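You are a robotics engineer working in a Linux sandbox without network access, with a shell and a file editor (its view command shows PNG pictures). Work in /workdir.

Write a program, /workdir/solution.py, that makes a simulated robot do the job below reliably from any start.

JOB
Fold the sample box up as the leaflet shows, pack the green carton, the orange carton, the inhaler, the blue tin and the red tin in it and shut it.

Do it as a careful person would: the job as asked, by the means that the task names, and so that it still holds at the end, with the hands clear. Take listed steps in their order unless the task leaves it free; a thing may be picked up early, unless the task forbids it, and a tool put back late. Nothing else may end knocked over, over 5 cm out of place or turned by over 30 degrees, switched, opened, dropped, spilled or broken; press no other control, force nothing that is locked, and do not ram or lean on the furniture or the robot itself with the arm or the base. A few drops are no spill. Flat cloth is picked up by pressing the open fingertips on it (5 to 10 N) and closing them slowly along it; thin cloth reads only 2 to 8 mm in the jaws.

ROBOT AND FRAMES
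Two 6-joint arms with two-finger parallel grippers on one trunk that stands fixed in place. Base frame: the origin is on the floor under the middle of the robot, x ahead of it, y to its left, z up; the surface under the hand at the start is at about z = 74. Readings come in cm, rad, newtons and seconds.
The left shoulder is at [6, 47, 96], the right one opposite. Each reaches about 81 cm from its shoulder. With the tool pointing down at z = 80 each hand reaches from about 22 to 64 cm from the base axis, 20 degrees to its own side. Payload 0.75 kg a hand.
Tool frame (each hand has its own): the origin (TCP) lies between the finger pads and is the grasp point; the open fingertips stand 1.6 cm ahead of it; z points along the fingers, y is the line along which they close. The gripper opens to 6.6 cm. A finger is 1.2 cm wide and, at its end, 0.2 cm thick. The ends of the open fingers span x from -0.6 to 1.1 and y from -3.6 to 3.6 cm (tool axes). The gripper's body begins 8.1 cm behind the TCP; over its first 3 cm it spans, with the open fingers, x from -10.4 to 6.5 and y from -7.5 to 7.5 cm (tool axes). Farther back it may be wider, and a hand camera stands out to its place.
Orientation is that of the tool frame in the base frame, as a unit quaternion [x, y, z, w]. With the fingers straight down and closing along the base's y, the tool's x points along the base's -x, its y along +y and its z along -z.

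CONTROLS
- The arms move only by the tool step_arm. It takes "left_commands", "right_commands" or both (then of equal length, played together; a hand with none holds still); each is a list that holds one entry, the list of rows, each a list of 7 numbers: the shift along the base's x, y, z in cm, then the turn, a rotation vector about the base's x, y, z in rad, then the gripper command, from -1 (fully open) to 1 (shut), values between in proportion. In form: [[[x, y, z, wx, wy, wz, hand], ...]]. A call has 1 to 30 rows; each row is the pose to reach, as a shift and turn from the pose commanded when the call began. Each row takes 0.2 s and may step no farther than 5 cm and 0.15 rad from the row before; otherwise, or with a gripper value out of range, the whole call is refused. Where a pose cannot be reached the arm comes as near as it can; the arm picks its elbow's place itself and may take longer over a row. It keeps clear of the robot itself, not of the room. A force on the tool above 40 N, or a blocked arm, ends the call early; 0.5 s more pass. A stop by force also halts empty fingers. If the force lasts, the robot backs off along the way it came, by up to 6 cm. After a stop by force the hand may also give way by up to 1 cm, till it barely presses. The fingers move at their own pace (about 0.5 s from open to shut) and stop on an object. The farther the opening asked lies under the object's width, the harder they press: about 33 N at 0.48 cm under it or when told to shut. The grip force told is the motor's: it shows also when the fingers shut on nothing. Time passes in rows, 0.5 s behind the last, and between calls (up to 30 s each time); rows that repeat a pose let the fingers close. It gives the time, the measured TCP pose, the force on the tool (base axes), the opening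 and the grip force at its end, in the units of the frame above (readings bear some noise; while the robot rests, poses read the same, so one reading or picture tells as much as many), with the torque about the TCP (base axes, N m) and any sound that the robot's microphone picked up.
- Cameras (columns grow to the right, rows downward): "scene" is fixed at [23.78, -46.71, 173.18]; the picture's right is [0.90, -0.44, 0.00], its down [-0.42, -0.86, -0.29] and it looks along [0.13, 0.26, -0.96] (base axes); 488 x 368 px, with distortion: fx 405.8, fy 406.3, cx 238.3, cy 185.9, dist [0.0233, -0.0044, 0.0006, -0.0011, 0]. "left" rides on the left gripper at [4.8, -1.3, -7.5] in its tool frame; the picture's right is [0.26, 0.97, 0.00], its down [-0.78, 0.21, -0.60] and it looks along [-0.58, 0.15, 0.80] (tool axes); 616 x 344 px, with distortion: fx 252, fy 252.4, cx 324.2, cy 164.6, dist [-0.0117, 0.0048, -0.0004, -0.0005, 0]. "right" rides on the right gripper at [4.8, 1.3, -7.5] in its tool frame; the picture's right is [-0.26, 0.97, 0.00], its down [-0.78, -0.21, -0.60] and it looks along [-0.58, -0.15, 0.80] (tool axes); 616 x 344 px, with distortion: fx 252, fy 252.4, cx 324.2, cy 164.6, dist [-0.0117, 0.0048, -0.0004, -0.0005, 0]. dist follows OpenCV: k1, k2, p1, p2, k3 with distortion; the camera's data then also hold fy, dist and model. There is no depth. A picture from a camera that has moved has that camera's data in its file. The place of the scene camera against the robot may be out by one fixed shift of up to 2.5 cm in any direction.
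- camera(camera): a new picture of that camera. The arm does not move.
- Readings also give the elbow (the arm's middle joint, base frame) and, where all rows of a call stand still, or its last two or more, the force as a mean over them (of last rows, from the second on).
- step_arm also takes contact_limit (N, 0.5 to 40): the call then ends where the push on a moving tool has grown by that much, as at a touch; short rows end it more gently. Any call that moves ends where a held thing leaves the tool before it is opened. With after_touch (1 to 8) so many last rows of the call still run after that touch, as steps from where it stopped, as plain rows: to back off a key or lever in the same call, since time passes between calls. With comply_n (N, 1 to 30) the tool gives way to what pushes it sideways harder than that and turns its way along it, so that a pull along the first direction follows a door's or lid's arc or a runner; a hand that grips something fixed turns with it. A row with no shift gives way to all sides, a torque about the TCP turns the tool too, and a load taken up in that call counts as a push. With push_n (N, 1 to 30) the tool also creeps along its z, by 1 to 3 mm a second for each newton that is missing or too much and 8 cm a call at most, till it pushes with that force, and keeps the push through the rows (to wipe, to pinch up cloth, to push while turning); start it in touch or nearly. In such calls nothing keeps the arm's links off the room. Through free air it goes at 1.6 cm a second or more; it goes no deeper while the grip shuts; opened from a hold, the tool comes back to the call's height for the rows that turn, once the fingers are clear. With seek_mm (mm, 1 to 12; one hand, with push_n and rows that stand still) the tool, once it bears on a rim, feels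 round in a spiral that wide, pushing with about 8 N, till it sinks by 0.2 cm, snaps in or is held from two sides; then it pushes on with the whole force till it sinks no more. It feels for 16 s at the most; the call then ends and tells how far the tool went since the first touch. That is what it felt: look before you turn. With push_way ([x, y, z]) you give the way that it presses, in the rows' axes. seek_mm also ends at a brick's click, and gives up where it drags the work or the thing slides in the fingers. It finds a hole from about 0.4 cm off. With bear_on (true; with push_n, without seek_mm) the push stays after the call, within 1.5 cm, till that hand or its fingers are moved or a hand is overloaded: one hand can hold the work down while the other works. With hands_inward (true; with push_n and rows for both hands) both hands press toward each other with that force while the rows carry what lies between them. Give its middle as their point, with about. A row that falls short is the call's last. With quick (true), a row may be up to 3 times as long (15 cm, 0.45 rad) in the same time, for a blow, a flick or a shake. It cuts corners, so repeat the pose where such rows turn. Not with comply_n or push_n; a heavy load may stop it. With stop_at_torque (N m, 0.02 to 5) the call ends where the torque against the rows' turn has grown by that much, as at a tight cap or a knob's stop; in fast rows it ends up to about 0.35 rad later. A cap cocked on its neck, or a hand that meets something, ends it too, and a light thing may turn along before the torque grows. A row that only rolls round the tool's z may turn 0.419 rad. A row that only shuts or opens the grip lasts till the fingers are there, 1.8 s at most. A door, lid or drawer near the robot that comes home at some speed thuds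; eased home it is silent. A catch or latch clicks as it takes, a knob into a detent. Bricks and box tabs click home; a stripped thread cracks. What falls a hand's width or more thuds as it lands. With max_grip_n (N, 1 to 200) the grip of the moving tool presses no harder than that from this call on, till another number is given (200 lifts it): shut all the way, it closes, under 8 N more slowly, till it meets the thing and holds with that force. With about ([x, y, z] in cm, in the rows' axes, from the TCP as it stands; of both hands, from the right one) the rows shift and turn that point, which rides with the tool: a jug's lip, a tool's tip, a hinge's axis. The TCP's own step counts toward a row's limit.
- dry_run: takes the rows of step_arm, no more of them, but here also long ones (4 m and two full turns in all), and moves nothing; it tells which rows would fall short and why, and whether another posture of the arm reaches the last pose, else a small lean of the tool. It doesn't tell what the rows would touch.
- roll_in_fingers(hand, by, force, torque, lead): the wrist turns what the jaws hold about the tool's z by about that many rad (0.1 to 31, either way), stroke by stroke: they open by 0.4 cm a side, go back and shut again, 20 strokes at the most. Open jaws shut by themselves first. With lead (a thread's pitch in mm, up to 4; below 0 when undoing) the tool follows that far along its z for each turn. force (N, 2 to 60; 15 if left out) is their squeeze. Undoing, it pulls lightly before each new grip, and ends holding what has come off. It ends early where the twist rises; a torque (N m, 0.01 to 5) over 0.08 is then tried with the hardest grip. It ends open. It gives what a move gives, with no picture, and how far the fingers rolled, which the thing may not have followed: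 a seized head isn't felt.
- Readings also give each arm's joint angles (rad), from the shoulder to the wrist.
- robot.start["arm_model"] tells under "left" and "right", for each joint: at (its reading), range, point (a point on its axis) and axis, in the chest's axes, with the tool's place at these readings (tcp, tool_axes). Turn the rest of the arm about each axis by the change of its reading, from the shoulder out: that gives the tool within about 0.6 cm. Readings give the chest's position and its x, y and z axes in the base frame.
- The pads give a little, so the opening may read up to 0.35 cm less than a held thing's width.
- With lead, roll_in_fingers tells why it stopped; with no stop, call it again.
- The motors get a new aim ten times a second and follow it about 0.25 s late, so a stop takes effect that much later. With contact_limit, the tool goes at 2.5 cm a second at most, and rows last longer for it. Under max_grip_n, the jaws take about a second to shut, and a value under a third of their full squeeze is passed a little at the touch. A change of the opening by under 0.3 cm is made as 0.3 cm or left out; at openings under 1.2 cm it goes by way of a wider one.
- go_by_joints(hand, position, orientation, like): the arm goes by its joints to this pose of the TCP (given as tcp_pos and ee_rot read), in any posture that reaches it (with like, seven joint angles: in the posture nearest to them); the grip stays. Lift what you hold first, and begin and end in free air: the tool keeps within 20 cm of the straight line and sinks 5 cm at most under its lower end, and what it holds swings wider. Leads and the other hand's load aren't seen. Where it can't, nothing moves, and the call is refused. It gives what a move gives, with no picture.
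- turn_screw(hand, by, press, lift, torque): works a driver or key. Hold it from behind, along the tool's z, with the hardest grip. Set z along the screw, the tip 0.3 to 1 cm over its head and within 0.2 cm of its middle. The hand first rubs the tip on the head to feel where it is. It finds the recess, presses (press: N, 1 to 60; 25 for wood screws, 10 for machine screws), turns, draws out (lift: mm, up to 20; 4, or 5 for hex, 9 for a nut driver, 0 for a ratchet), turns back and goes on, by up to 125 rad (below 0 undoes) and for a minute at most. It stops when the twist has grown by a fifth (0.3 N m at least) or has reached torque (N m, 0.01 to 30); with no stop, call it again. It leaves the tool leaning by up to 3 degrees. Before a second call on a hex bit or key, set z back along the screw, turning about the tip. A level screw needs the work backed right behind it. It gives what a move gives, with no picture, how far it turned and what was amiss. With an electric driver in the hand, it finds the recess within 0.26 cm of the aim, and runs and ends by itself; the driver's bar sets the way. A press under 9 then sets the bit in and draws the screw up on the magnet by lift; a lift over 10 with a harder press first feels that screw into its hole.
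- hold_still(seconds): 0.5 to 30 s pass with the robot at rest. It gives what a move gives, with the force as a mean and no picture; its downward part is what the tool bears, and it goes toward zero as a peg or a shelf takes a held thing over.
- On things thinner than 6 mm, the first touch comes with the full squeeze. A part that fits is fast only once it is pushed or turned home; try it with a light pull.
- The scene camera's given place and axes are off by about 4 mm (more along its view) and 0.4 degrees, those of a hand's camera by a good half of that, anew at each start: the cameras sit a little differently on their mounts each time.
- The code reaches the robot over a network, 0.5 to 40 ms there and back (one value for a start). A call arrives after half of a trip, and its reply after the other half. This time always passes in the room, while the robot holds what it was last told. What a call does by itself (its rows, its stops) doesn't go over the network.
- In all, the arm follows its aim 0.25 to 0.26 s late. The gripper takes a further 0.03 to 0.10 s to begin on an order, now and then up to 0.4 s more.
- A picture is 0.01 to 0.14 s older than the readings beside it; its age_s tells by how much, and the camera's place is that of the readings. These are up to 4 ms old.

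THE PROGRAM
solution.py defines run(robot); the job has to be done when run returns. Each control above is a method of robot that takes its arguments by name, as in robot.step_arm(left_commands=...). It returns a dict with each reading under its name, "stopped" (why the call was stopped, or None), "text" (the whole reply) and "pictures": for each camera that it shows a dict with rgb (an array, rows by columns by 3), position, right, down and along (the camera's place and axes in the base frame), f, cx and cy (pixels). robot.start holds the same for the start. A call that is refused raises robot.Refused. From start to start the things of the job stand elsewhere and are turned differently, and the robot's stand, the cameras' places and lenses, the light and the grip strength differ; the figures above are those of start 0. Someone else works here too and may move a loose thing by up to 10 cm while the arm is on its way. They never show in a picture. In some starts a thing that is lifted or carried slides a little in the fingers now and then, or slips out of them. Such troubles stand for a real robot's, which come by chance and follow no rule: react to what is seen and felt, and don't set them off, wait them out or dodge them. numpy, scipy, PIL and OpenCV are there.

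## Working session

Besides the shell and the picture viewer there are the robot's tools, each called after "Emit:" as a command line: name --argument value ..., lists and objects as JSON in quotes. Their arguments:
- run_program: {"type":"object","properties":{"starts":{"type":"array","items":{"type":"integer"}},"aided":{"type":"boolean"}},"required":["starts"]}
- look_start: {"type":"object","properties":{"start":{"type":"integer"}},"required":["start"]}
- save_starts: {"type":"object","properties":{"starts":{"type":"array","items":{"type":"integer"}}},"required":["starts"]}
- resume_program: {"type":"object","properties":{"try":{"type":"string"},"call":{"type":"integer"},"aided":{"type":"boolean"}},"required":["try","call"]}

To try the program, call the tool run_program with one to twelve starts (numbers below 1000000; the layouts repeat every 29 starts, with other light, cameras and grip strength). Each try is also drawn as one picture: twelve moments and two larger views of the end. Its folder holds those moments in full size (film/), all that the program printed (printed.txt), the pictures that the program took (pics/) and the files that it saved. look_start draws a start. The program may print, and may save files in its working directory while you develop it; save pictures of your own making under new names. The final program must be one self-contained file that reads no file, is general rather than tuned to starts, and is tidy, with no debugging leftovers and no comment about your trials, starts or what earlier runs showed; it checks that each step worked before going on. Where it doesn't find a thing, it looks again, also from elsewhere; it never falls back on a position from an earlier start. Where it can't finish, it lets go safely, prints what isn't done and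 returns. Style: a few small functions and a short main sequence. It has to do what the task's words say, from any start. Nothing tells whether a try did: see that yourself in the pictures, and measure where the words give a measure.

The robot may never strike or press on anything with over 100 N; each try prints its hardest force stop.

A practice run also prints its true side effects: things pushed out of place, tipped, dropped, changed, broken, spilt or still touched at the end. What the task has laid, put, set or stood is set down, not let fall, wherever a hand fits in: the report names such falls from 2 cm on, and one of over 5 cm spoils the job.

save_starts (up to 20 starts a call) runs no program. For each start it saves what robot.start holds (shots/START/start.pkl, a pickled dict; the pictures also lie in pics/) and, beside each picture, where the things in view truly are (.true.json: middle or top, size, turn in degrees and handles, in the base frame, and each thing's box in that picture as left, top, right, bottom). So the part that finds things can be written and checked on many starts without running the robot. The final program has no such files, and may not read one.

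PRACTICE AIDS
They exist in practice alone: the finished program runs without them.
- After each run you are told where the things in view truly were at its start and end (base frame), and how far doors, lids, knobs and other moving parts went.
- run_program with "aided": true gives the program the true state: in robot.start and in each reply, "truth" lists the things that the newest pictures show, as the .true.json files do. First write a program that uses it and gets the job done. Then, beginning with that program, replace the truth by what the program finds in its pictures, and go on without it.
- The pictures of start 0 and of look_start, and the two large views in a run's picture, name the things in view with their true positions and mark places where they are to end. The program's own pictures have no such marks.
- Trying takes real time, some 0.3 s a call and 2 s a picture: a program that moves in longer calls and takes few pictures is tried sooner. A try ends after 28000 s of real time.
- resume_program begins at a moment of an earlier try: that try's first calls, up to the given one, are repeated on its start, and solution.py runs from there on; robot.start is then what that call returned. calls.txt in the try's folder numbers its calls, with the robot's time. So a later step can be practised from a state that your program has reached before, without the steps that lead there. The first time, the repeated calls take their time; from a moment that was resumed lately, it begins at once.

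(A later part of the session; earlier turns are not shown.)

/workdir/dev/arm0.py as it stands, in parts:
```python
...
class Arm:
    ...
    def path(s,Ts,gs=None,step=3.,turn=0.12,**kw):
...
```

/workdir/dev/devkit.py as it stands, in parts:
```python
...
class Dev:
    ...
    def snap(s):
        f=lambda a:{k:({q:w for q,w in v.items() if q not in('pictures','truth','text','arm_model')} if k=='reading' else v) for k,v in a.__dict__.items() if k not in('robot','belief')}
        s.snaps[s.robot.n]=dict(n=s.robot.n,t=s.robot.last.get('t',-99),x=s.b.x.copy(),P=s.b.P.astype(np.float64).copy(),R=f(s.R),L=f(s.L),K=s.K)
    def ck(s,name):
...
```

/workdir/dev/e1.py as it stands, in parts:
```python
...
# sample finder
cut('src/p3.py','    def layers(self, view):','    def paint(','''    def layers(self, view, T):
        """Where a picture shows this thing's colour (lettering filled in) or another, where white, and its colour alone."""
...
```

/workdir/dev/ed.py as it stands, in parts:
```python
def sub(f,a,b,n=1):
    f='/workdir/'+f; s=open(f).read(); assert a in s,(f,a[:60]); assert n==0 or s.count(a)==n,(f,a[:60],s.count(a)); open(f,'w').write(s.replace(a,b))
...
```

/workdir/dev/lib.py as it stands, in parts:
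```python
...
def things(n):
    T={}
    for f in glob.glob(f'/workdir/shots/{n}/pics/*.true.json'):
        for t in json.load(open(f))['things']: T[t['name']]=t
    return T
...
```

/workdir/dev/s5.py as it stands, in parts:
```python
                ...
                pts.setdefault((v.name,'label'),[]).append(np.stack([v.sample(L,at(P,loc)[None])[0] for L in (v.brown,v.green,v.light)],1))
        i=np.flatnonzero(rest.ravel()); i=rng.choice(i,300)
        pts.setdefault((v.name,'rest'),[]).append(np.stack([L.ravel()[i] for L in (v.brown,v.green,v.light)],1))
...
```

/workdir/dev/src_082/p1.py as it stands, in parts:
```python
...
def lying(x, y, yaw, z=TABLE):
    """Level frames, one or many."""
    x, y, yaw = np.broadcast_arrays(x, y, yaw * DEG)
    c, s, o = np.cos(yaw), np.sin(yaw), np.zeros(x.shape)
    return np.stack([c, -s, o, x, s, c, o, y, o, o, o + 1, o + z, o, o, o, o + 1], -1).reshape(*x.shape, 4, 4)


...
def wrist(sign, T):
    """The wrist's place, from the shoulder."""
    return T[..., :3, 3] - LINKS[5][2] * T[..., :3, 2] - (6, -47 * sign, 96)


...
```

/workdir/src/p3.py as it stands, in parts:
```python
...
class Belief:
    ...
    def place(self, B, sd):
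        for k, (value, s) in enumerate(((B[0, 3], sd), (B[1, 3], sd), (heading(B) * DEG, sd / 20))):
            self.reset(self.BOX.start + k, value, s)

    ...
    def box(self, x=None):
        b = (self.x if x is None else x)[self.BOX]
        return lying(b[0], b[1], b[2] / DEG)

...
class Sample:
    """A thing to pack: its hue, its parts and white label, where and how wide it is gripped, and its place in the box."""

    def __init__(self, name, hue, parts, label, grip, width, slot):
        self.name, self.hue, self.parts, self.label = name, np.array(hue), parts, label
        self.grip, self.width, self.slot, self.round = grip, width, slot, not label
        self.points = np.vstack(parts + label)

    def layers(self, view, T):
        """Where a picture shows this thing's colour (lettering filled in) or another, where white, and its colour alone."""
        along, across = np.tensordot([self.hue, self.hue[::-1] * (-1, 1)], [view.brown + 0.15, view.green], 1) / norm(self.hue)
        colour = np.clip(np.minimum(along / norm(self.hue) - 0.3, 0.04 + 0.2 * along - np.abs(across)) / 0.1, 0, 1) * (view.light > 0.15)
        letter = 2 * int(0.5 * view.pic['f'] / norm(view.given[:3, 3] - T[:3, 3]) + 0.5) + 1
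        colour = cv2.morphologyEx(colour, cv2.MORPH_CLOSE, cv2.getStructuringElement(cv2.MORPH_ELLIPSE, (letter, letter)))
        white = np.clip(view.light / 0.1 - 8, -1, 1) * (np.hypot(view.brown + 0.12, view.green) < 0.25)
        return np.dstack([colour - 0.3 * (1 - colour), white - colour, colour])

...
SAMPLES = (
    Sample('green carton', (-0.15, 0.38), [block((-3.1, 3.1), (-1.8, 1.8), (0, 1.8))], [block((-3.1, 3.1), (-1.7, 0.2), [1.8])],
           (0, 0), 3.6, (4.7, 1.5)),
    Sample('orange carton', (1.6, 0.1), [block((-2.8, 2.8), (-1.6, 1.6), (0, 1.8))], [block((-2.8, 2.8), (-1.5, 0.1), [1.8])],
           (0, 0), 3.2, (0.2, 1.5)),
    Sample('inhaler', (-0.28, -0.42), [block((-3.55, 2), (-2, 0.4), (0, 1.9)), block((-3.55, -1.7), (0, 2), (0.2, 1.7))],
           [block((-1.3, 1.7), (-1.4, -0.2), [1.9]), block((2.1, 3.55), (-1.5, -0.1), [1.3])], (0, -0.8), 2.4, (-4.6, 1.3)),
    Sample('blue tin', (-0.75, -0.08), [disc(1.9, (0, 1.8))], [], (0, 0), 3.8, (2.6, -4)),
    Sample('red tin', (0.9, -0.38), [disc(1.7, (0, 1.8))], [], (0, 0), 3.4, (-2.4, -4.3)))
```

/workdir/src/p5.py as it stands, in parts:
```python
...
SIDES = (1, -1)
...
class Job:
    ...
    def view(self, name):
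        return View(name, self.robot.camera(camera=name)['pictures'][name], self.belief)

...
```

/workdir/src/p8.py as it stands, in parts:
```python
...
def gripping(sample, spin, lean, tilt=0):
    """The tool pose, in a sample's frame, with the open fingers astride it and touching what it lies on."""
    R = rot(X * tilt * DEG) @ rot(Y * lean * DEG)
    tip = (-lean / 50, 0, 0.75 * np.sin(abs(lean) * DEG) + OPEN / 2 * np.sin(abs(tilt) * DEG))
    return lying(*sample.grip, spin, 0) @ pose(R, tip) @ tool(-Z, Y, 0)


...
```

View /tmp/v.png

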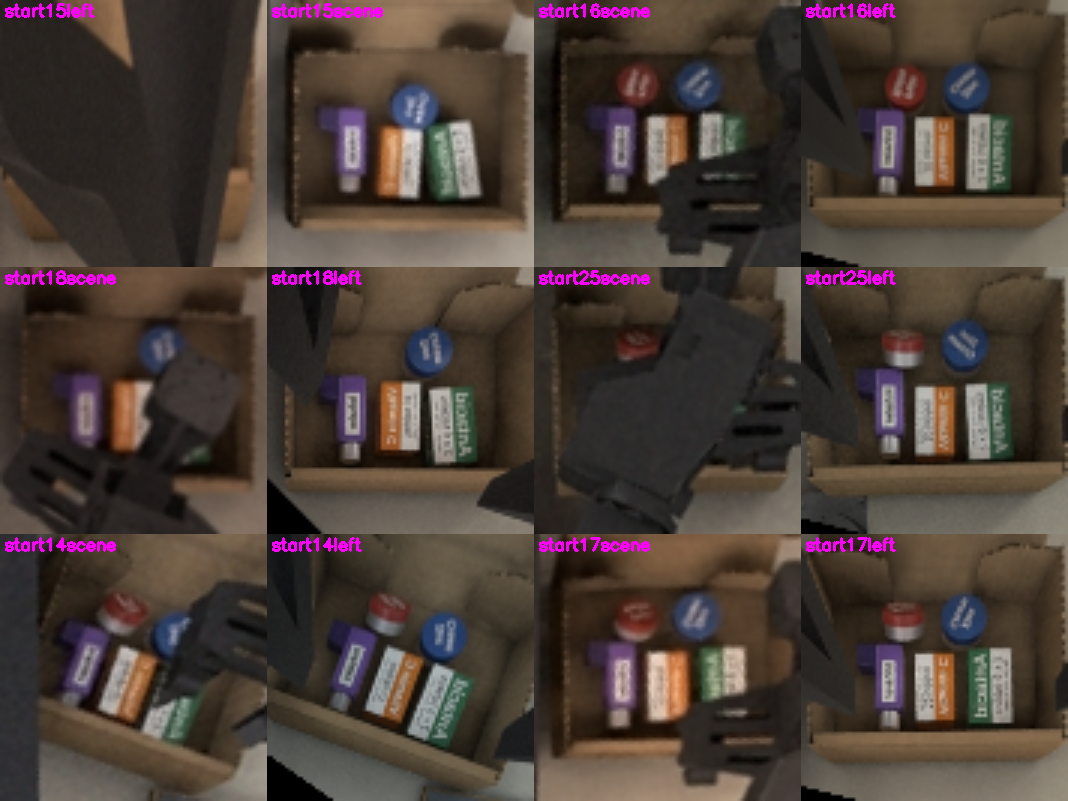

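```bash
cd /workdir/dev; sed -i 's/i=np.flatnonzero(rest.ravel()); i=rng.choice(i,300)/rest[0,0]=1; i=np.flatnonzero(rest.ravel()); i=rng.choice(i,300)/' s5.py; time python s5.py && echo ok
```

```text
ok
real	2m40.439s
user	2m36.847s
sys	0m1.579s
```

View /tmp/v.png

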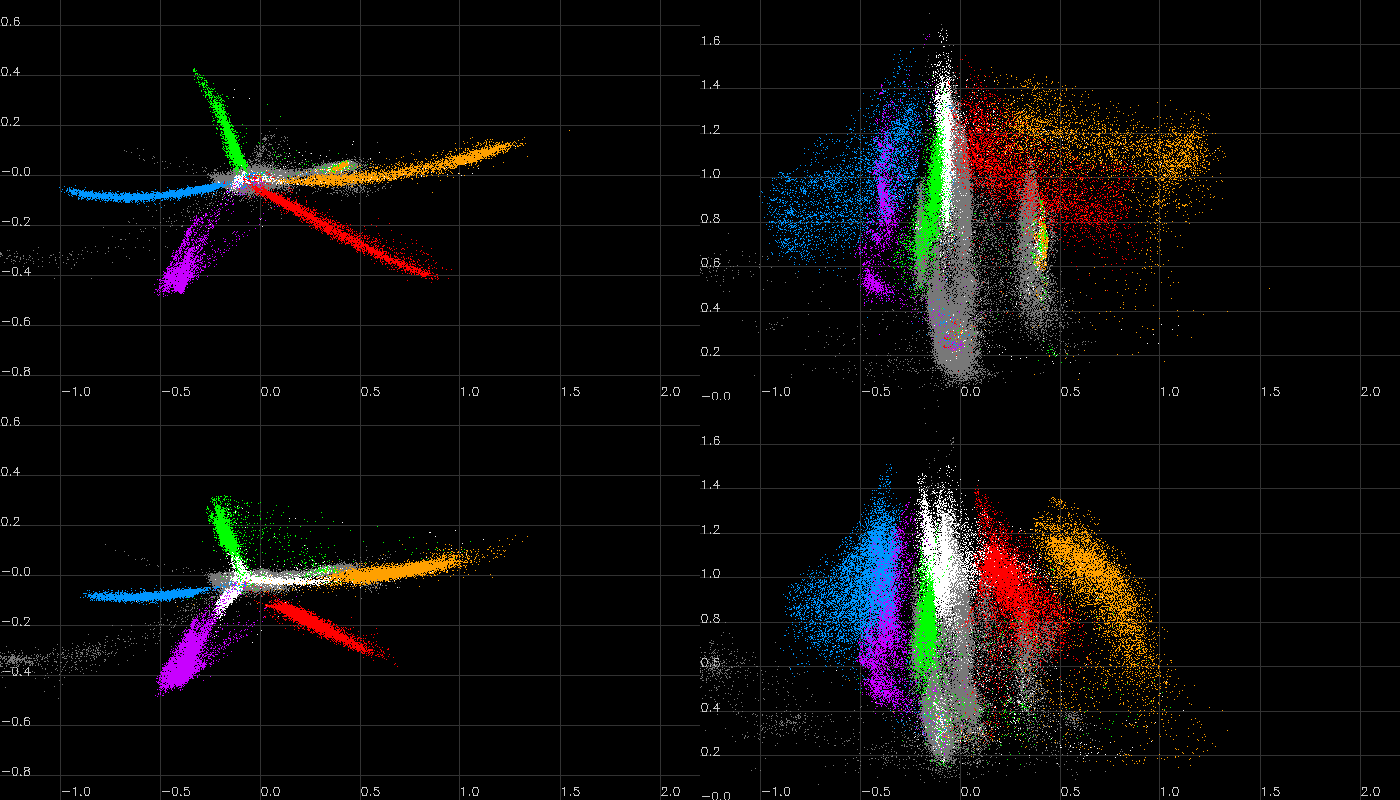

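```bash
cd /workdir; cp -r src dev/src_086; cat dev/ed.py; python - <<'EOF'
import sys; sys.path.insert(0,'dev')
from ed import *
f='src/p3.py'
sub(f,'''"""A thing to pack: its hue, its parts and white label, where and how wide it is gripped, and its place in the box."""''','''"""A thing to pack: the palest shade of its hue, its parts and white label, where and how wide it is gripped, and its place."""''')
sub(f,'''[view.brown + 0.15, view.green], 1) / norm(self.hue)
        colour = np.clip(np.minimum(along / norm(self.hue) - 0.3, 0.04 + 0.2 * along - np.abs(across)) / 0.1, 0, 1) * (view.light > 0.15)''',
'''[view.brown + 0.1, view.green], 1) / norm(self.hue)
        colour = np.minimum(along - norm(self.hue), np.minimum(0.06 + 0.2 * along, 0.2) - np.abs(across))
        colour = np.clip(colour / 0.06, 0, 1) * (view.light > 0.2)''')
sub(f,"(-0.15, 0.38)","(-0.027, 0.06)")
sub(f,"(1.6, 0.1)","(0.62, 0.03)")
sub(f,"(-0.28, -0.42)","(-0.11, -0.15)")
sub(f,"(-0.75, -0.08)","(-0.21, -0.035)")
sub(f,"(0.9, -0.38)","(0.18, -0.09)")
EOF
cd dev; time python s4.py 2
```

```text
def sub(f,a,b,n=1):
    f='/workdir/'+f; s=open(f).read(); assert a in s,(f,a[:60]); assert n==0 or s.count(a)==n,(f,a[:60],s.count(a)); open(f,'w').write(s.replace(a,b))
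def cut(f,a,z,b):
    """replace from the start of a up to (not including) z"""
    f='/workdir/'+f; s=open(f).read(); i=s.index(a); j=s.index(z,i+1) if z else len(s); open(f,'w').write(s[:i]+b+s[j:])
blue tin left box | true 21 [0.68 0.91 0.95 0.96] | flip 3 [0. 0.] | false 6 [0. 0.]
blue tin left out | true 17 [0.66 0.83 1.02 1.13] | flip 8 [0.  1.1] | false 37 [0. 0.]
blue tin scene box | true 20 [0.75 0.78 0.8  0.81] | flip 1 [-0.1 -0.1] | false 5 [-0.3  -0.29]
blue tin scene out | true 71 [0.54 0.56 0.87 0.96] | flip 9 [0.28 1.23] | false 6 [-0.31 -0.31]
green carton left box | true 39 [0.   0.46 0.55 0.65] | flip 5 [0.   0.16] | false 65 [0. 0.]
green carton left out | true 4 [0.   0.13 0.67 0.89] | flip 1 [0.89 0.89] | false 3 [0. 0.]
green carton scene box | true 59 [0.23 0.28 0.4  0.45] | flip 3 [0.19 0.26] | false 41 [0.01 0.14]
green carton scene out | true 3 [0.25 0.29 0.43 0.62] | flip 2 [0.61 0.61] | false 4 [0.16 0.17]
inhaler left box | true 18 [0.38 0.38 0.39 0.4 ] | flip 3 [0. 0.] | false 24 [0. 0.]
inhaler left out | true 14 [0.   0.   0.52 0.59] | flip 5 [0.   0.18] | false 26 [0.   0.14]
inhaler scene box | true 31 [0.26 0.27 0.29 0.31] | flip 0 - | false 20 [-0.06  0.07]
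inhaler scene out | true 40 [0.44 0.46 0.5  0.51] | flip 7 [0.25 0.31] | false 8 [0.19 0.21]
orange carton left box | true 28 [0.4  0.44 0.63 0.7 ] | flip 4 [0.   0.64] | false 51 [0. 0.]
orange carton left out | true 11 [0.68 0.69 0.7  0.72] | flip 1 [0. 0.] | false 10 [0. 0.]
orange carton scene box | true 43 [0.24 0.29 0.36 0.4 ] | flip 11 [0.44 0.57] | false 34 [0.06 0.24]
orange carton scene out | true 21 [-0.01  0.03  0.2   0.27] | flip 1 [-0.06 -0.06] | false 12 [0. 0.]
red tin left box | true 10 [0.27 0.28 0.35 0.41] | flip 0 - | false 0 -
red tin left out | true 25 [0.99 1.04 1.07 1.13] | flip 13 [0.   1.74] | false 38 [0. 0.]
red tin scene box | true 7 [0.62 0.62 0.63 0.68] | flip 0 - | false 2 [-0.35 -0.34]
red tin scene out | true 75 [0.8  0.85 0.91 0.98] | flip 3 [-0.34 -0.21] | false 13 [-0.04  0.  ]
1.74 flip 082_start12 1233.5 ('red tin', 'left', 'out') (  1.3  -0.8    0) True
1.71 flip 082_start12 1268.2 ('red tin', 'left', 'out') (  1.3  -0.8   -0) True
1.50 flip 086_start16 1038.0 ('red tin', 'left', 'out') (  1.5   0.1   -0) False
1.31 flip 082_start8 1023.3 ('red tin', 'left', 'out') ( -0.7  -1.3   -0) True
1.23 flip 082_start12 1110.3 ('blue tin', 'scene', 'out') (  1.3   0.8    0) True
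1.22 flip 082_start12 1139.8 ('blue tin', 'scene', 'out') (  1.3   0.8    0) True
1.11 flip 082_start12 1167.8 ('blue tin', 'scene', 'out') (  0.9   1.7   -0) True
0.24 false 082_start7 1111.1 ('orange carton', 'scene', 'box') ( 33.6 -11.3   76) False
0.21 false 082_start4 985.3 ('inhaler', 'scene', 'out') ( 35.5  16.1  -95) False
0.18 false 082_start9 1057.5 ('inhaler', 'scene', 'out') ( 46.9  18.8   15) False
0.17 false 086_start21 1209.7 ('green carton', 'scene', 'out') ( 71.2  11.3 -147) False
0.14 false 086_start5 1078.3 ('inhaler', 'left', 'out') ( 37.9  20.9  153) False
0.14 false 086_start14 1119.6 ('green carton', 'scene', 'out') ( 58.1  17.9   79) False
0.14 false 082_start1 1155.0 ('green carton', 'scene', 'box') ( 37.5 -12.1   90) False
0.01 low 086_start5 1049.7 ('orange carton', 'scene', 'out')
-0.00 low 082_start4 1069.9 ('green carton', 'left', 'box')
-0.00 low 082_start4 1077.1 ('inhaler', 'left', 'out')
-0.00 low 086_start14 1214.2 ('inhaler', 'left', 'out')
-0.00 low 086_start15 988.1 ('inhaler', 'left', 'out')
-0.00 low 086_start19 1085.0 ('green carton', 'left', 'out')
-0.03 low 086_start14 1187.9 ('orange carton', 'scene', 'out')
real	2m53.279s
user	2m49.750s
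sys	0m0.735s
```

```bash
cd /workdir; python - <<'EOF'
import sys; sys.path.insert(0,'dev')
from ed import *
f='src/p3.py'
sub(f,'''        colour = np.minimum(along - norm(self.hue), np.minimum(0.06 + 0.2 * along, 0.2) - np.abs(across))
        colour = np.clip(colour / 0.06, 0, 1) * (view.light > 0.2)''','''        colour = np.minimum(along * np.sqrt(view.light) - norm(self.hue), np.minimum(0.06 + 0.2 * along, 0.2) - np.abs(across))
        colour = np.clip(colour / 0.06, 0, 1) * (view.light > 0.2)''')
sub(f,"(0.62, 0.03)","(0.5, 0.025)")
sub(f,"(-0.027, 0.06)","(-0.025, 0.055)")
sub(f,"(-0.11, -0.15)","(-0.1, -0.135)")
EOF
cd dev; time python s4.py 2 | grep -v 'tin '
```

```text
green carton left box | true 39 [0.   0.45 0.55 0.65] | flip 5 [0.   0.16] | false 65 [0. 0.]
green carton left out | true 4 [0.   0.13 0.67 0.89] | flip 1 [0.88 0.88] | false 3 [0. 0.]
green carton scene box | true 59 [0.23 0.28 0.39 0.43] | flip 4 [0.21 0.29] | false 41 [0.01 0.12]
green carton scene out | true 3 [0.17 0.22 0.39 0.6 ] | flip 3 [0.59 0.61] | false 4 [0.14 0.14]
inhaler left box | true 18 [0.37 0.37 0.38 0.39] | flip 3 [0. 0.] | false 24 [0. 0.]
inhaler left out | true 14 [0.   0.   0.51 0.57] | flip 6 [0.   0.17] | false 26 [0.   0.12]
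inhaler scene box | true 31 [0.24 0.24 0.27 0.28] | flip 0 - | false 21 [-0.02  0.11]
inhaler scene out | true 40 [0.46 0.47 0.49 0.5 ] | flip 4 [0.03 0.14] | false 14 [0.19 0.21]
orange carton left box | true 27 [0.65 0.66 0.7  0.74] | flip 3 [0.41 0.42] | false 52 [0. 0.]
orange carton left out | true 11 [0.69 0.69 0.7  0.72] | flip 1 [0. 0.] | false 11 [0. 0.]
orange carton scene box | true 48 [0.36 0.44 0.46 0.49] | flip 6 [0.57 0.62] | false 34 [0.04 0.23]
orange carton scene out | true 22 [0.26 0.28 0.43 0.48] | flip 2 [0.09 0.12] | false 11 [0. 0.]
1.72 flip 082_start12 1233.5 ('red tin', 'left', 'out') (  1.3  -0.8    0) True
1.69 flip 082_start12 1268.2 ('red tin', 'left', 'out') (  1.3  -0.8   -0) True
1.46 flip 086_start16 1038.0 ('red tin', 'left', 'out') (  1.5   0.1   -0) False
1.28 flip 082_start8 1023.3 ('red tin', 'left', 'out') ( -0.7  -1.3   -0) True
1.10 flip 082_start12 1110.3 ('blue tin', 'scene', 'out') (  1.3   1.1    0) True
1.07 flip 082_start12 1139.8 ('blue tin', 'scene', 'out') (  1.3   1.1    0) True
1.06 flip 086_start18 1098.4 ('blue tin', 'left', 'out') ( -0.7  -1.4   -0) True
0.23 false 082_start7 1111.1 ('orange carton', 'scene', 'box') ( 33.4 -11.1   76) False
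0.21 false 082_start4 1018.4 ('inhaler', 'scene', 'out') ( 35.5  16.4  -95) False
0.20 false 082_start4 1077.1 ('inhaler', 'scene', 'out') ( 35.5  16.4  -96) False
0.18 false 082_start4 1069.9 ('inhaler', 'scene', 'out') ( 35.5  16.4  -98) False
0.17 false 082_start9 1057.5 ('inhaler', 'scene', 'out') ( 46.9  18.8   15) False
0.15 false 082_start4 1062.7 ('inhaler', 'scene', 'out') ( 35.5  16.4  -96) False
0.14 false 086_start21 1209.7 ('green carton', 'scene', 'out') ( 71.4  11.3 -147) False
-0.00 low 082_start4 1069.9 ('green carton', 'left', 'box')
-0.00 low 086_start14 1214.2 ('inhaler', 'left', 'out')
-0.00 low 086_start15 988.1 ('inhaler', 'left', 'out')
-0.00 low 086_start19 1085.0 ('green carton', 'left', 'out')
-0.08 low 082_start12 1248.4 ('green carton', 'left', 'box')
-0.17 low 082_start12 1110.3 ('green carton', 'scene', 'out')
-0.23 low 086_start14 1153.8 ('green carton', 'scene', 'box')
real	2m56.888s
user	2m50.142s
sys	0m0.863s
```

```bash
cd /workdir; python dev/lg.py 086_start21 | tail -60; python - <<'EOF'
import sys; sys.path.insert(0,'dev')
from lib import *
for n in range(29):
    T=things(n)
    s='%2d'%n
    for sm in SAMPLES:
        t=T[sm.name]; s+=' | %5.1f %5.1f %4.0f r%.1f'%(*t['centre'][:2],t['yaw'],np.hypot(t['centre'][0]-6,t['centre'][1]-47))
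    print(s)
EOF
```

```text
##### 086_start21
== find the things 0
== fold the walls 62 s+ FS=20 @36,-22,-1 t90; s+ FS=34 t108; s+ FS=72 @33,-22,0 t130; B FS=81 t152; carry (42.0 -22.5 0.0)  @42,-23,-0 t165; s- NS=18 t186; s- NS=28 t206; s- NS=41 t226; s- NS=75 t247; B  t267; E ff FS=75 FFE=64 @43,-25,7 t293; straighten fside FS=81 t304; E fb FS=76 FBE=72 t330; straighten fside FS=82 t341; E nb NBE=67 t367; straighten nside  t379; E nf !395.3[r held thing left the tool act] !396.4[r force at 40 N act] NFE=70 t402; straighten nside  t415; s- top=16 t439; s- top=24 t459; s-  t476; s- top=35 t497; s- top=68 t518; B top=80 @42,-27,9 t539; s- front=18 FS=76 t563; s- front=32 t583; s- front=51 top=65 FS=70 FFE=72(-9) NS=70 t604;
== lock the front wall 604 straighten fside FS=81 FFE=79(-15) t616; straighten nside front=46 FFE=78(-15) NS=78 NFE=75(-6) t628; carry (37.0 -9.0 10.0) FFE=78(-15) @37,-9,11 t646; FFE=78(-15) t654; bear_on roll_over !688.4[l force at 40 N insist] !704.0[l force at 46 N insist] squeeze_home !712.7[l force at 40 N insist] !716.1[l force at 40 N insist] !735.4[heard: click, click insist] front=89 top=84 inner=95 FS=90 FFE=90 FBE=59(+10) NS=89 NFE=90 t746;
== crease the lid 746 s+ flap=19 FBE=59(+9) t778; s+ flap=39 FBE=59(+9) t796; s+ flap=61 t816; s+ FW=24 t840; s+  t860; s+ FW=58 t881; B FW=93 t904; carry (39.0 -10.5 5.0)  @39,-11,5 t915; s- NW=22 t938; s- NW=46 t960; s- NW=76 t980; B NW=91 t1001; B NW=98(+8) t1022;
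== raise the lid 1022 spread_ear 1 FBE=83 t1039; spread_ear -1 NBE=90 t1053; carry (31.0 -12.0 0.0)  @31,-12,0 t1067; bear_on back=42 lid=26 NW=98(+8) t1119;
== pack the samples 1119
  1122.2 green carton (65.2 11.8 -129.0) in box (34.5 23.0 -129.0) off (-0.8 0.3 -2.0) z 75.8 tilt 0
  1130.4 green carton (65.2 11.8 -129.0) in box (34.5 23.0 -129.0) off (-0.8 0.3 -2.0) z 75.8 tilt 0 take green carton (-30, -20, -18, -20, -3.0, 1.2, 2.1) opening 0.0 dz 0.57 NW=98(+8) t1143; NW=98(+9) t1164; NW=98(+9) t1185;
  1195.0 green carton (66.8 9.2 39.0) in box (36.0 20.6 39.1) off (-0.5 -1.0 -176.0) z 75.7 tilt 17 !1202.2[l force at 40 N approach] NW=98(+9) t1202;
  1202.2 green carton (67.8 8.2 -145.0) in box (36.9 19.6 -144.8) off (-0.8 0.4 -0.0) z 75.7 tilt 17
  1209.7 green carton (67.5 9.8 -145.0) in box (36.6 21.1 -144.8) off (-1.4 -1.0 -0.0) z 75.7 tilt 17 !1215.4[l force at 40 N approach] NW=98(+9) t1215;
STOPPED the green carton is not in the box 1215 File "solution.py", line 25, in need
 0 |  42.2   1.0 -164 r58.5 |  40.4   7.4 -164 r52.5 |  38.0  13.8 -164 r46.1 |  40.1  21.5 -164 r42.6 |  33.0  19.4 -164 r38.6
 1 |  50.1  13.2 -150 r55.6 |  46.8  18.9 -150 r49.5 |  43.0  24.6 -150 r43.3 |  43.3  32.5 -150 r40.0 |  36.9  28.9 -150 r35.8
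 2 |  44.7  -4.5 -159 r64.4 |  42.4   1.7 -159 r58.1 |  39.6   7.9 -159 r51.6 |  41.1  15.7 -159 r47.0 |  34.1  13.1 -159 r44.0
 3 |  39.2  18.5   87 r43.8 |  45.8  18.2   87 r49.1 |  52.7  18.3   87 r54.8 |  59.2  13.8   87 r62.7 |  59.6  21.2   87 r59.5
 4 |  45.9  31.6  -41 r42.8 |  41.6  26.6  -41 r41.0 |  37.5  21.1  -41 r40.8 |  29.9  18.6  -41 r37.1 |  35.5  13.8  -41 r44.4
 5 |  53.1  24.6  -61 r52.2 |  47.3  21.4  -61 r48.6 |  41.5  17.7  -61 r46.0 |  33.6  18.1  -61 r40.0 |  37.1  11.6  -61 r47.1
 6 |  55.3  18.7  -41 r56.8 |  51.0  13.8  -41 r55.9 |  46.8   8.3  -41 r56.2 |  39.2   6.0  -41 r52.8 |  44.8   1.1  -41 r60.1
 7 |  52.4   7.9 -123 r60.7 |  46.8  11.4 -123 r54.1 |  40.8  14.7 -123 r47.5 |  37.3  21.9 -123 r40.1 |  33.4  15.6 -123 r41.7
 8 |  49.6   5.9 -151 r59.9 |  46.4  11.7 -151 r53.6 |  42.7  17.4 -151 r47.1 |  42.9  25.3 -151 r42.8 |  36.5  21.7 -151 r39.6
 9 |  43.6   4.2 -169 r57.0 |  42.3  10.7 -169 r51.3 |  40.6  17.3 -169 r45.6 |  43.4  24.8 -169 r43.5 |  36.1  23.4 -169 r38.2
10 |  54.3  15.2 -129 r57.8 |  49.2  19.4 -129 r51.3 |  43.7  23.4 -129 r44.5 |  41.1  30.9 -129 r38.6 |  36.4  25.2 -129 r37.4
11 |  36.8  26.6   10 r36.9 |  37.9  20.1   10 r41.7 |  39.5  13.5   10 r47.4 |  36.6   6.1   10 r51.1 |  43.9   7.3   10 r54.9
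12 |  46.0  37.3  -13 r41.2 |  44.5  30.9  -13 r41.7 |  43.5  24.2  -13 r43.9 |  37.9  18.4  -13 r42.8 |  45.1  16.8  -13 r49.4
13 |  32.5  17.4  128 r39.7 |  37.7  21.5  128 r40.7 |  42.8  26.1  128 r42.3 |  50.7  27.0  128 r49.0 |  46.1  32.8  128 r42.5
14 |  54.6  20.3  -65 r55.5 |  48.6  17.6  -65 r51.8 |  42.6  14.4  -65 r49.0 |  34.7  15.3  -65 r42.8 |  37.8   8.6  -65 r49.9
15 |  35.2  14.5   93 r43.7 |  41.8  14.9   93 r48.1 |  48.5  15.8   93 r52.7 |  55.6  12.0   93 r60.7 |  55.1  19.4   93 r56.3
16 |  47.4  19.1  -86 r49.9 |  40.8  18.6  -86 r44.9 |  34.0  17.7  -86 r40.5 |  27.0  21.4  -86 r33.1 |  27.5  14.1  -86 r39.3
17 |  44.0  31.5   22 r41.0 |  46.4  25.3   22 r45.9 |  49.3  19.2   22 r51.5 |  48.0  11.3   22 r55.1 |  54.9  14.1   22 r58.9
18 |  44.4  20.4 -134 r46.7 |  39.7  25.0 -134 r40.2 |  34.5  29.4 -134 r33.5 |  32.5  37.1 -134 r28.3 |  27.3  31.8 -134 r26.2
19 |  49.4  21.5   -3 r50.3 |  49.0  14.9   -3 r53.7 |  49.1   8.1   -3 r58.1 |  44.6   1.5   -3 r59.7 |  52.0   1.1   -3 r65.0
20 |  34.6  11.2   87 r45.8 |  41.2  10.8   87 r50.5 |  48.0  10.8   87 r55.4 |  54.6   6.3   87 r63.4 |  55.0  13.7   87 r59.2
21 |  64.5  11.3 -127 r68.5 |  59.2  15.2 -127 r62.0 |  53.5  18.9 -127 r55.2 |  50.5  26.3 -127 r49.1 |  46.1  20.3 -127 r48.2
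22 |  51.3  31.1  -46 r48.0 |  46.5  26.6  -46 r45.3 |  41.9  21.5  -46 r44.0 |  34.1  19.8  -46 r39.1 |  39.3  14.5  -46 r46.5
23 |  55.4  21.3  -13 r55.7 |  53.9  14.9  -13 r57.7 |  52.8   8.2  -13 r60.8 |  47.3   2.5  -13 r60.7 |  54.5   0.8  -13 r67.0
24 |  55.2   4.1  158 r65.3 |  57.6  10.2  158 r63.4 |  59.7  16.7  158 r61.7 |  66.1  21.5  158 r65.3 |  59.3  24.2  158 r58.0
25 |  65.2  16.2  -91 r66.7 |  58.6  16.4  -91 r60.9 |  51.8  16.1  -91 r55.2 |  45.1  20.3  -91 r47.3 |  44.9  12.9  -91 r51.7
26 |  48.7  21.5   -7 r49.7 |  47.9  15.0   -7 r52.7 |  47.5   8.2   -7 r56.8 |  42.5   2.0   -7 r57.9 |  49.8   1.0   -7 r63.5
27 |  35.3  15.4   71 r43.1 |  41.5  13.2   71 r49.0 |  48.1  11.4   71 r55.1 |  53.2   5.2   71 r63.0 |  55.6  12.2   71 r60.6
28 |  36.1  17.7  138 r42.0 |  40.5  22.7  138 r42.2 |  44.7  28.0  138 r43.1 |  52.3  30.3  138 r49.2 |  46.8  35.3  138 r42.4
```

```bash
cd /workdir; grep -A1 -h '> take' runs/08[26]_*/log.txt | grep -v '^--' | paste - - | sed 's/np.int64//g; s/np.float64//g; s/[()]//g' | awk '{print}' | grep -v ' tin ' | grep -v ', 0, 0, ' | head -30; echo; grep -A1 -h '> take' runs/08[26]_*/log.txt | grep -v '^--' | paste - - | sed 's/np.int64//g; s/np.float64//g; s/[()]//g' | grep -v ' tin ' | grep  ', 0, 0, ' | head -20
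```

```text
> take green carton 20, 0, -9, 20, 0.7, 1.3, 1.2	  opening 3.63 dz 0.39
> take green carton -30, -20, -18, -20, -3.0, 1.2, 2.1	  opening 0.0 dz 0.57
> take green carton -30, 20, 9, -20, -0.4, 1.3, 0.4	  opening 3.52 dz 0.42

> take green carton -20, 0, 0, -20, 1.2, 1.2, 2.0	  opening 3.48 dz 0.65
> take orange carton 20, 0, 0, 20, 1.2, 2.0, 1.8	  opening 3.08 dz 0.48
> take inhaler -10, 0, 0, -10, 1.4, 2.0, 1.6	  opening 2.31 dz 0.55
> take green carton -20, 0, 0, -20, 1.2, 1.2, 2.3	  opening 3.47 dz 0.69
> take orange carton 10, 0, 0, 10, 1.4, 1.8, 1.4	  opening 3.15 dz 0.59
> take inhaler -10, 0, 0, -10, 1.4, 1.7, 2.1	  opening 2.31 dz 0.79
> take green carton -20, 0, 0, -20, 1.2, 1.3, 0.6	  opening 3.46 dz 0.85
> take orange carton -20, 0, 0, -20, 1.2, 2.0, 1.0	  opening 3.07 dz 1.26
> take inhaler 10, 0, 0, 10, 1.4, 2.0, 2.8	  opening 2.31 dz 0.66
> take green carton -20, 0, 0, -20, 1.2, 1.3, 0.2	  opening 3.45 dz 2.14
> take orange carton 10, 0, 0, 10, 1.4, 1.9, 0.2	  opening 3.08 dz 1.92
> take inhaler 10, 0, 0, 10, 1.4, 2.0, 2.7	  opening 2.31 dz 0.54
> take green carton -20, 0, 0, -20, 1.2, 1.3, 0.3	  opening 3.48 dz 0.36
> take orange carton -20, 0, 0, -20, 1.2, 2.0, 0.3	  opening 3.07 dz 0.52
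> take inhaler 0, 0, 0, 10, 1.5, 2.0, 2.7	  opening 2.33 dz 0.64
> take orange carton 10, 0, 0, 10, 1.4, 2.0, 1.1	  opening 3.08 dz 1.49
> take inhaler -10, 0, 0, -10, 1.4, 2.0, 2.4	  opening 2.31 dz 1.18
> take green carton -20, 0, 0, -20, 1.0, 1.2, 2.2	  opening 3.48 dz 0.70
> take orange carton 10, 0, 0, 10, 1.4, 1.8, 1.6	  opening 3.09 dz 1.27
> take inhaler -10, 0, 0, -10, 1.4, 2.0, 1.9	  opening 2.31 dz 1.44
```

```bash
cd /workdir/dev; cat > g1.py <<'EOF'
from lib import *
for n,k in ((21,0),(25,0),(2,0),(21,1),(24,0)):
    sm=SAMPLES[k]; t=things(n)[sm.name]; T=lying(*t['centre'][:2],t['yaw'],74.9)
    print('layout',n,sm.name)
    for tilt in (0,7,14,18):
        s='  tilt %2d'%tilt
        for skew in (0,10,20,30):
            best=[]
            for L in (20,30,40,50):
                best.append(min(norm(wrist(-1,T@gripping(sm,spin+a*skew,b*L,c*tilt))) for spin in (0,180) for a in SIDES for b in SIDES for c in SIDES))
            s+=' | skew %d: '%skew+' '.join('%.1f'%x for x in best)
        print(s)
EOF
python g1.py; python cl.py 086_start21 1128 1146 | cut -c1-220; python cl.py 086_start21 1194 1216 | cut -c1-220
```

```text
layout 21 green carton
  tilt  0 | skew 0: 68.2 68.3 68.6 69.1 | skew 10: 67.0 66.5 66.3 66.4 | skew 20: 65.8 64.8 64.1 63.7 | skew 30: 64.6 63.1 61.9 61.1
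  tilt  7 | skew 0: 65.7 66.0 66.6 67.4 | skew 10: 64.5 64.3 64.3 64.7 | skew 20: 63.4 62.6 62.1 62.1 | skew 30: 62.5 61.1 60.1 59.6
  tilt 14 | skew 0: 63.3 63.8 64.6 65.7 | skew 10: 62.2 62.1 62.3 63.0 | skew 20: 61.2 60.5 60.2 60.4 | skew 30: 60.5 59.2 58.4 58.1
  tilt 18 | skew 0: 61.9 62.5 63.5 64.8 | skew 10: 60.8 60.8 61.2 62.1 | skew 20: 59.9 59.3 59.2 59.5 | skew 30: 59.3 58.1 57.4 57.3
layout 25 green carton
  tilt  0 | skew 0: 63.9 62.8 62.1 61.7 | skew 10: 62.7 61.2 60.0 59.2 | skew 20: 61.7 59.7 58.0 56.8 | skew 30: 60.9 58.4 56.3 54.8
  tilt  7 | skew 0: 61.6 60.7 60.2 60.1 | skew 10: 60.6 59.2 58.2 57.6 | skew 20: 59.9 58.0 56.4 55.5 | skew 30: 59.4 57.0 55.0 53.7
  tilt 14 | skew 0: 59.3 58.6 58.3 58.5 | skew 10: 58.6 57.3 56.4 56.1 | skew 20: 58.2 56.3 54.9 54.1 | skew 30: 58.1 55.7 53.8 52.6
  tilt 18 | skew 0: 58.1 57.4 57.2 57.6 | skew 10: 57.5 56.2 55.5 55.3 | skew 20: 57.2 55.4 54.1 53.4 | skew 30: 57.3 55.0 53.2 52.0
layout 2 green carton
  tilt  0 | skew 0: 62.8 62.4 62.3 62.3 | skew 10: 61.6 60.6 60.0 59.7 | skew 20: 60.5 59.0 57.8 57.1 | skew 30: 59.5 57.5 55.8 54.7
  tilt  7 | skew 0: 60.4 60.2 60.2 60.6 | skew 10: 59.3 58.5 58.0 58.0 | skew 20: 58.4 57.0 56.0 55.5 | skew 30: 57.7 55.7 54.2 53.3
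  tilt 14 | skew 0: 58.0 57.9 58.2 58.9 | skew 10: 57.1 56.4 56.1 56.4 | skew 20: 56.3 55.0 54.2 54.0 | skew 30: 55.9 54.0 52.7 52.0
  tilt 18 | skew 0: 56.7 56.7 57.1 58.0 | skew 10: 55.8 55.2 55.1 55.5 | skew 20: 55.2 54.0 53.3 53.2 | skew 30: 54.9 53.1 51.9 51.2
layout 21 orange carton
  tilt  0 | skew 0: 61.6 61.7 62.1 62.6 | skew 10: 60.4 60.0 59.8 59.9 | skew 20: 59.2 58.2 57.6 57.3 | skew 30: 58.0 56.5 55.4 54.7
  tilt  7 | skew 0: 59.1 59.5 60.0 60.9 | skew 10: 58.0 57.7 57.8 58.2 | skew 20: 56.9 56.0 55.6 55.6 | skew 30: 55.9 54.5 53.6 53.1
  tilt 14 | skew 0: 56.7 57.2 58.1 59.2 | skew 10: 55.6 55.5 55.8 56.5 | skew 20: 54.6 53.9 53.7 53.9 | skew 30: 53.9 52.6 51.8 51.6
  tilt 18 | skew 0: 55.3 56.0 57.0 58.3 | skew 10: 54.2 54.2 54.7 55.6 | skew 20: 53.4 52.7 52.6 53.0 | skew 30: 52.8 51.5 50.8 50.8
layout 24 green carton
  tilt  0 | skew 0: 58.6 55.6 53.1 51.2 | skew 10: 58.2 55.1 52.4 50.3 | skew 20: 58.1 55.0 52.2 50.1 | skew 30: 58.3 55.2 52.5 50.5
  tilt  7 | skew 0: 57.7 54.8 52.3 50.5 | skew 10: 57.8 54.7 52.1 50.0 | skew 20: 58.1 55.0 52.2 50.0 | skew 30: 57.8 54.7 52.1 50.0
  tilt 14 | skew 0: 57.0 54.1 51.6 49.9 | skew 10: 56.6 54.1 51.8 49.7 | skew 20: 56.6 54.5 52.3 50.1 | skew 30: 56.9 54.3 51.7 49.7
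  tilt 18 | skew 0: 56.6 53.7 51.3 49.5 | skew 10: 56.0 53.5 51.5 49.6 | skew 20: 55.8 53.7 52.2 50.1 | skew 30: 55.9 54.2 51.6 49.5
1130.4 l travel n11  (20.9 21.8 20.7) (16.6 26.8 20.7) w6.57 g0 F(1 -1 -5) [30.2 -11.3 -0.6 t0] front=89 top=85 inner=94 back=42 lid=26 flap=60 FS=89 FFE=90 FBE=85 FW=90 NS=89 NFE=90 NBE=90 NW=98 
1133.3 l take n9  (35.0 20.5 5.6) (31.8 25.9 3.6) w6.57 g0 F(-12 10 3) [30.2 -11.3 -0.6 t0]  
1134.1 l land n1  (36.6 20.8 3.8) (33.4 26.1 1.8) w6.57 g0 F(-14 10 3) [30.2 -11.3 -0.6 t0]  
1135.6 l press n5 push=4 (36.4 21.0 3.1) (33.1 26.3 1.2) w6.57 g0 F(-14 10 8) [30.2 -11.3 -0.6 t0]  
1136.3 l take n1  (37.1 20.4 4.1) (33.9 25.7 2.0) w6.57 g0 F(-4 2 5) [30.2 -11.3 -0.6 t0]  
1139.7 l take n6 max_=20 (35.5 23.1 2.9) (35.5 23.1 2.9) w0.00 g7 F(-26 19 10) [30.2 -11.3 -0.6 t0]  
1140.8 l let_go n2 max_=200 (36.2 22.3 3.4) (35.4 23.5 2.9) w1.49 g0 F(-12 9 6) [30.2 -11.3 -0.6 t0]  
1141.7 l let_go n1  (35.8 22.7 3.5) (35.1 23.9 3.0) w1.49 g0 F(3 -1 -6) [30.2 -11.3 -0.6 t0]  
1143.1 l let_go n4  (36.0 22.4 12.0) (35.3 23.6 11.5) w1.49 g0 F(7 -4 -5) [30.2 -11.3 -0.6 t0]  
1195.0 l travel n6  (22.3 26.8 20.4) (17.8 31.6 20.4) w6.57 g0 F(-13 9 -4) [30.2 -11.3 -0.6 t0] front=89 top=85 inner=94 back=42 lid=26 flap=60 FS=89 FFE=90 FBE=85 FW=90 NS=89 NFE=90 NBE=90 NW=98 
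1202.2 l travel n30  (31.8 23.6 15.2) (34.6 17.9 17.0) w6.57 g0 F(1 -1 1) [30.2 -11.3 -0.6 t0]  STOP
1209.7 l travel n27  (34.4 16.6 4.8) (32.8 22.8 3.8) w6.57 g0 F(-6 4 3) [30.2 -11.3 -0.6 t0]  
1215.4 l travel n30  (31.8 21.1 14.4) (36.9 19.7 18.3) w6.57 g0 F(-2 2 1) [30.2 -11.3 -0.6 t0]  STOP
```

```bash
cd /workdir; for d in runs/08[26]_*; do awk -v d=$d '/^== raise/{p=1} p&&/^> carry|^==/{printf "%s ", $0} END{print " <" d}' $d/log.txt; done | cut -c1-200; sed -n '/^== raise/,/take/p' runs/086_start14/log.txt | cut -c1-200; cat dev/mock2.py
```

```text
== raise the lid 892 > carry (32.0 -12.0 10.0) == pack the samples 984 == shut the lid 1155  <runs/082_start1
== raise the lid 924 > carry (31.0 -12.0 0.0) == pack the samples 1020 == shut the lid 1162  <runs/082_start10
== raise the lid 994 > carry (31.0 -12.0 0.0) == pack the samples 1096  <runs/082_start12
 <runs/082_start13
 <runs/082_start2
== raise the lid 884 > carry (31.0 -12.0 0.0) == pack the samples 977 == shut the lid 1168  <runs/082_start4
== raise the lid 966 > carry (31.0 -12.0 0.0) == pack the samples 1061 == shut the lid 1207  <runs/082_start6
== raise the lid 901 > carry (31.0 -12.0 0.0) == pack the samples 992 == shut the lid 1136  <runs/082_start7
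== raise the lid 866 > carry (31.0 -12.0 0.0) == pack the samples 962 == shut the lid 1108  <runs/082_start8
== raise the lid 882 > carry (31.0 -12.0 0.0) == pack the samples 980 == shut the lid 1142  <runs/082_start9
== raise the lid 943 > carry (31.0 -12.0 0.0) == pack the samples 1040 == shut the lid 1171  <runs/086_start0
== raise the lid 922 > carry (31.0 -12.0 0.0) == pack the samples 1015 == shut the lid 1165  <runs/086_start11
== raise the lid 1010 > carry (31.0 -13.5 10.0) == pack the samples 1106 > carry (32.0 -9.0 5.0) == shut the lid 1291 > carry (33.0 -10.5 10.0)  <runs/086_start14
== raise the lid 881 > carry (31.0 -12.0 0.0) == pack the samples 982  <runs/086_start15
== raise the lid 861 > carry (31.0 -12.0 0.0) == pack the samples 955  <runs/086_start16
== raise the lid 1001 > carry (31.0 -12.0 0.0) == pack the samples 1100 == shut the lid 1282  <runs/086_start17
== raise the lid 974 > carry (31.0 -12.0 0.0) == pack the samples 1073  <runs/086_start18
== raise the lid 983 > carry (31.0 -12.0 0.0) == pack the samples 1079 == shut the lid 1208  <runs/086_start19
== raise the lid 1022 > carry (31.0 -12.0 0.0) == pack the samples 1119  <runs/086_start21
== raise the lid 1426 > carry (31.0 -12.0 0.0) == pack the samples 1521 == shut the lid 1690  <runs/086_start25
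== raise the lid 897 > carry (31.0 -12.0 0.0) == pack the samples 996 == shut the lid 1210  <runs/086_start3
== raise the lid 924 > carry (31.0 -12.0 0.0) == pack the samples 1019 == shut the lid 1180  <runs/086_start5
== raise the lid 1010
> spread_ear 1
> carry (31.0 -13.5 10.0)
look 1026.6 (30.9 -13.4 9.8) off (-0.3 -0.4 -0.6) front=90 top=80 inner=99 flap=51 FS=89 FFE=90 FBE=57 FW=96 NS=89 NFE=90 NBE=64 NW=94 | 0.81
look 1042.6 (31.2 -12.9 10.3) off (-0.4 -0.5 -0.1) front=90 top=80 inner=99 flap=51 FS=91 FFE=90 FBE=79(+3) FW=96 NS=89 NFE=90 NBE=64 NW=94 | 0.81
> spread_ear -1
look 1056.9 (30.8 -13.1 9.1) off (-0.4 -0.5 -0.1) front=90 top=80 inner=99 flap=51 FS=91 FFE=90 FBE=79(+3) FW=96 NS=89 NFE=90 NBE=90(-3) NW=94 | 0.83
> bear_on 
look 1106.1 (30.6 -12.7 7.3) off (-0.3 -0.5 -0.2) front=90 top=80 inner=99 back=42 lid=21 flap=51 FS=89 FFE=90 FBE=85 FW=90(+3) NS=89 NFE=90 NBE=90(-3) NW=94 | 0.90
== pack the samples 1106
> carry (32.0 -9.0 5.0)
look 1119.6 (28.4 0.2 20.8) off (-0.1 0.7 -2.1) front=90 top=80 inner=99 back=31(+13)* lid=44(-23)* flap=51 FS=89 FFE=90 FBE=83(-30)* FW=91(+4) NS=89 NFE=90 NBE=90(-11)* NW=94 | 0.58
  locate 1123.3 green carton (54.8 21.5 -79.0) in box (32.2 10.5 -99.8) off (0.6 -0.3 1.0) z 75.8 tilt 0
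  locate 1126.0 green carton (54.8 21.8 -81.0) in box (32.3 10.7 -101.8) off (0.3 -0.2 -1.0) z 75.8 tilt 0
> take green carton (np.int64(0), np.int64(0), np.int64(0), np.int64(0), np.float64(1.5), np.float64(1.1), np.float64(0.7))
"""Run the survey's moves against a kinematic stand-in (pictures are the start's), to catch errors."""
import sys,os,pickle,runpy,copy; sys.path.insert(0,'/workdir/dev')
from lib import *
class Mock:
    class Refused(Exception): pass
    def __init__(s,n):
        s.start=pickle.load(open(f'/workdir/shots/{n}/start.pkl','rb')); s.r={k:v for k,v in s.start.items() if k!='pictures'}; s.n=0; s.aim={}
        for side in SIGN:
            q=np.delete(s.r[side+'_joint angles'],2); s.aim[side]=fk(SIGN[side],q-SAG*loads(SIGN[side],q,np.zeros(3),0)[0])
    def step_arm(s,**kw):
        s.n+=1
        for side in SIGN:
            rows=kw.get(side+'_commands')
            if not rows: continue
            rows=np.array(rows[0]); assert len(rows)<=30; A=s.aim[side]; prev=np.zeros(7); bad=None
            for w in rows:
                if norm(w[:3]-prev[:3])>5 or norm(rotvec(rot(w[3:6])@rot(prev[3:6]).T))>0.15: raise s.Refused('far')
                prev=w; T=pose(rot(w[3:6])@A[:3,:3],A[:3,3]+w[:3]); q=ik(SIGN[side],T)
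                if q[2]<0.3 or (q<LIMITS[0]).any() or (q>LIMITS[1]).any() or q[4]<0.15: bad=q
            if bad is not None: print('call',s.n,side,'LIMIT',bad.round(2),sys._getframe(3).f_code.co_name,sys._getframe(4).f_code.co_name)
            s.aim[side]=T; q=q+SAG*loads(SIGN[side],q,np.zeros(3),0)[0]
            s.r[side+'_joint angles']=list(np.insert(q,2,0)); s.r[side+'_gripper_width']=round(max(getattr(s,'w',0.2),(1-w[6])*3.3),2)
            s.r['t']+=0.5+0.2*len(rows)
        s.r['stopped']=None; s.r['text']=''
        return copy.deepcopy(s.r)
    def camera(s,camera): return dict(s.r,pictures={camera:s.start['pictures'][camera]},text='')
n=int(sys.argv[1]); os.makedirs('/tmp/mock',exist_ok=True); m=Mock(n); os.chdir('/tmp/mock'); os.system('rm -f looks.pkl')
G=runpy.run_path('/workdir/solution.py'); G=G['run'].__globals__
if len(sys.argv)>2:
    B,L,L2,D=pickle.load(open('/workdir/dev/lay.pkl','rb'))[n]
    IT={'green carton':(0,10.8),'orange carton':(0,4.2),'inhaler':(0.44,-2.62),'blue tin':(-3.7,-9.4),'red tin':(3.7,-9.4)}
    def sv(job):
        job.belief.place(B,1); job.room.leaflet=L; job.room.board=shift(0,0,0.9)@D
        for s in SAMPLES: job.seen[s.name]=shift(0,0,0.9)@D@shift(*IT[s.name],0)
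        job.view=lambda name:None
    def lc(job,s): m.w=s.width; return job.seen[s.name]
    G['_locate']=lc; G['state']=lambda job:None
    def lk(job,guesses={}):
        for k,v in guesses.items(): job.belief.expect(k,v,1)
    G['_look']=lk; G['STEPS']=(('s',sv),)+G['STEPS'][1:]
G['run'](m); os.system('cat log.txt'); print(m.n,'calls')
```

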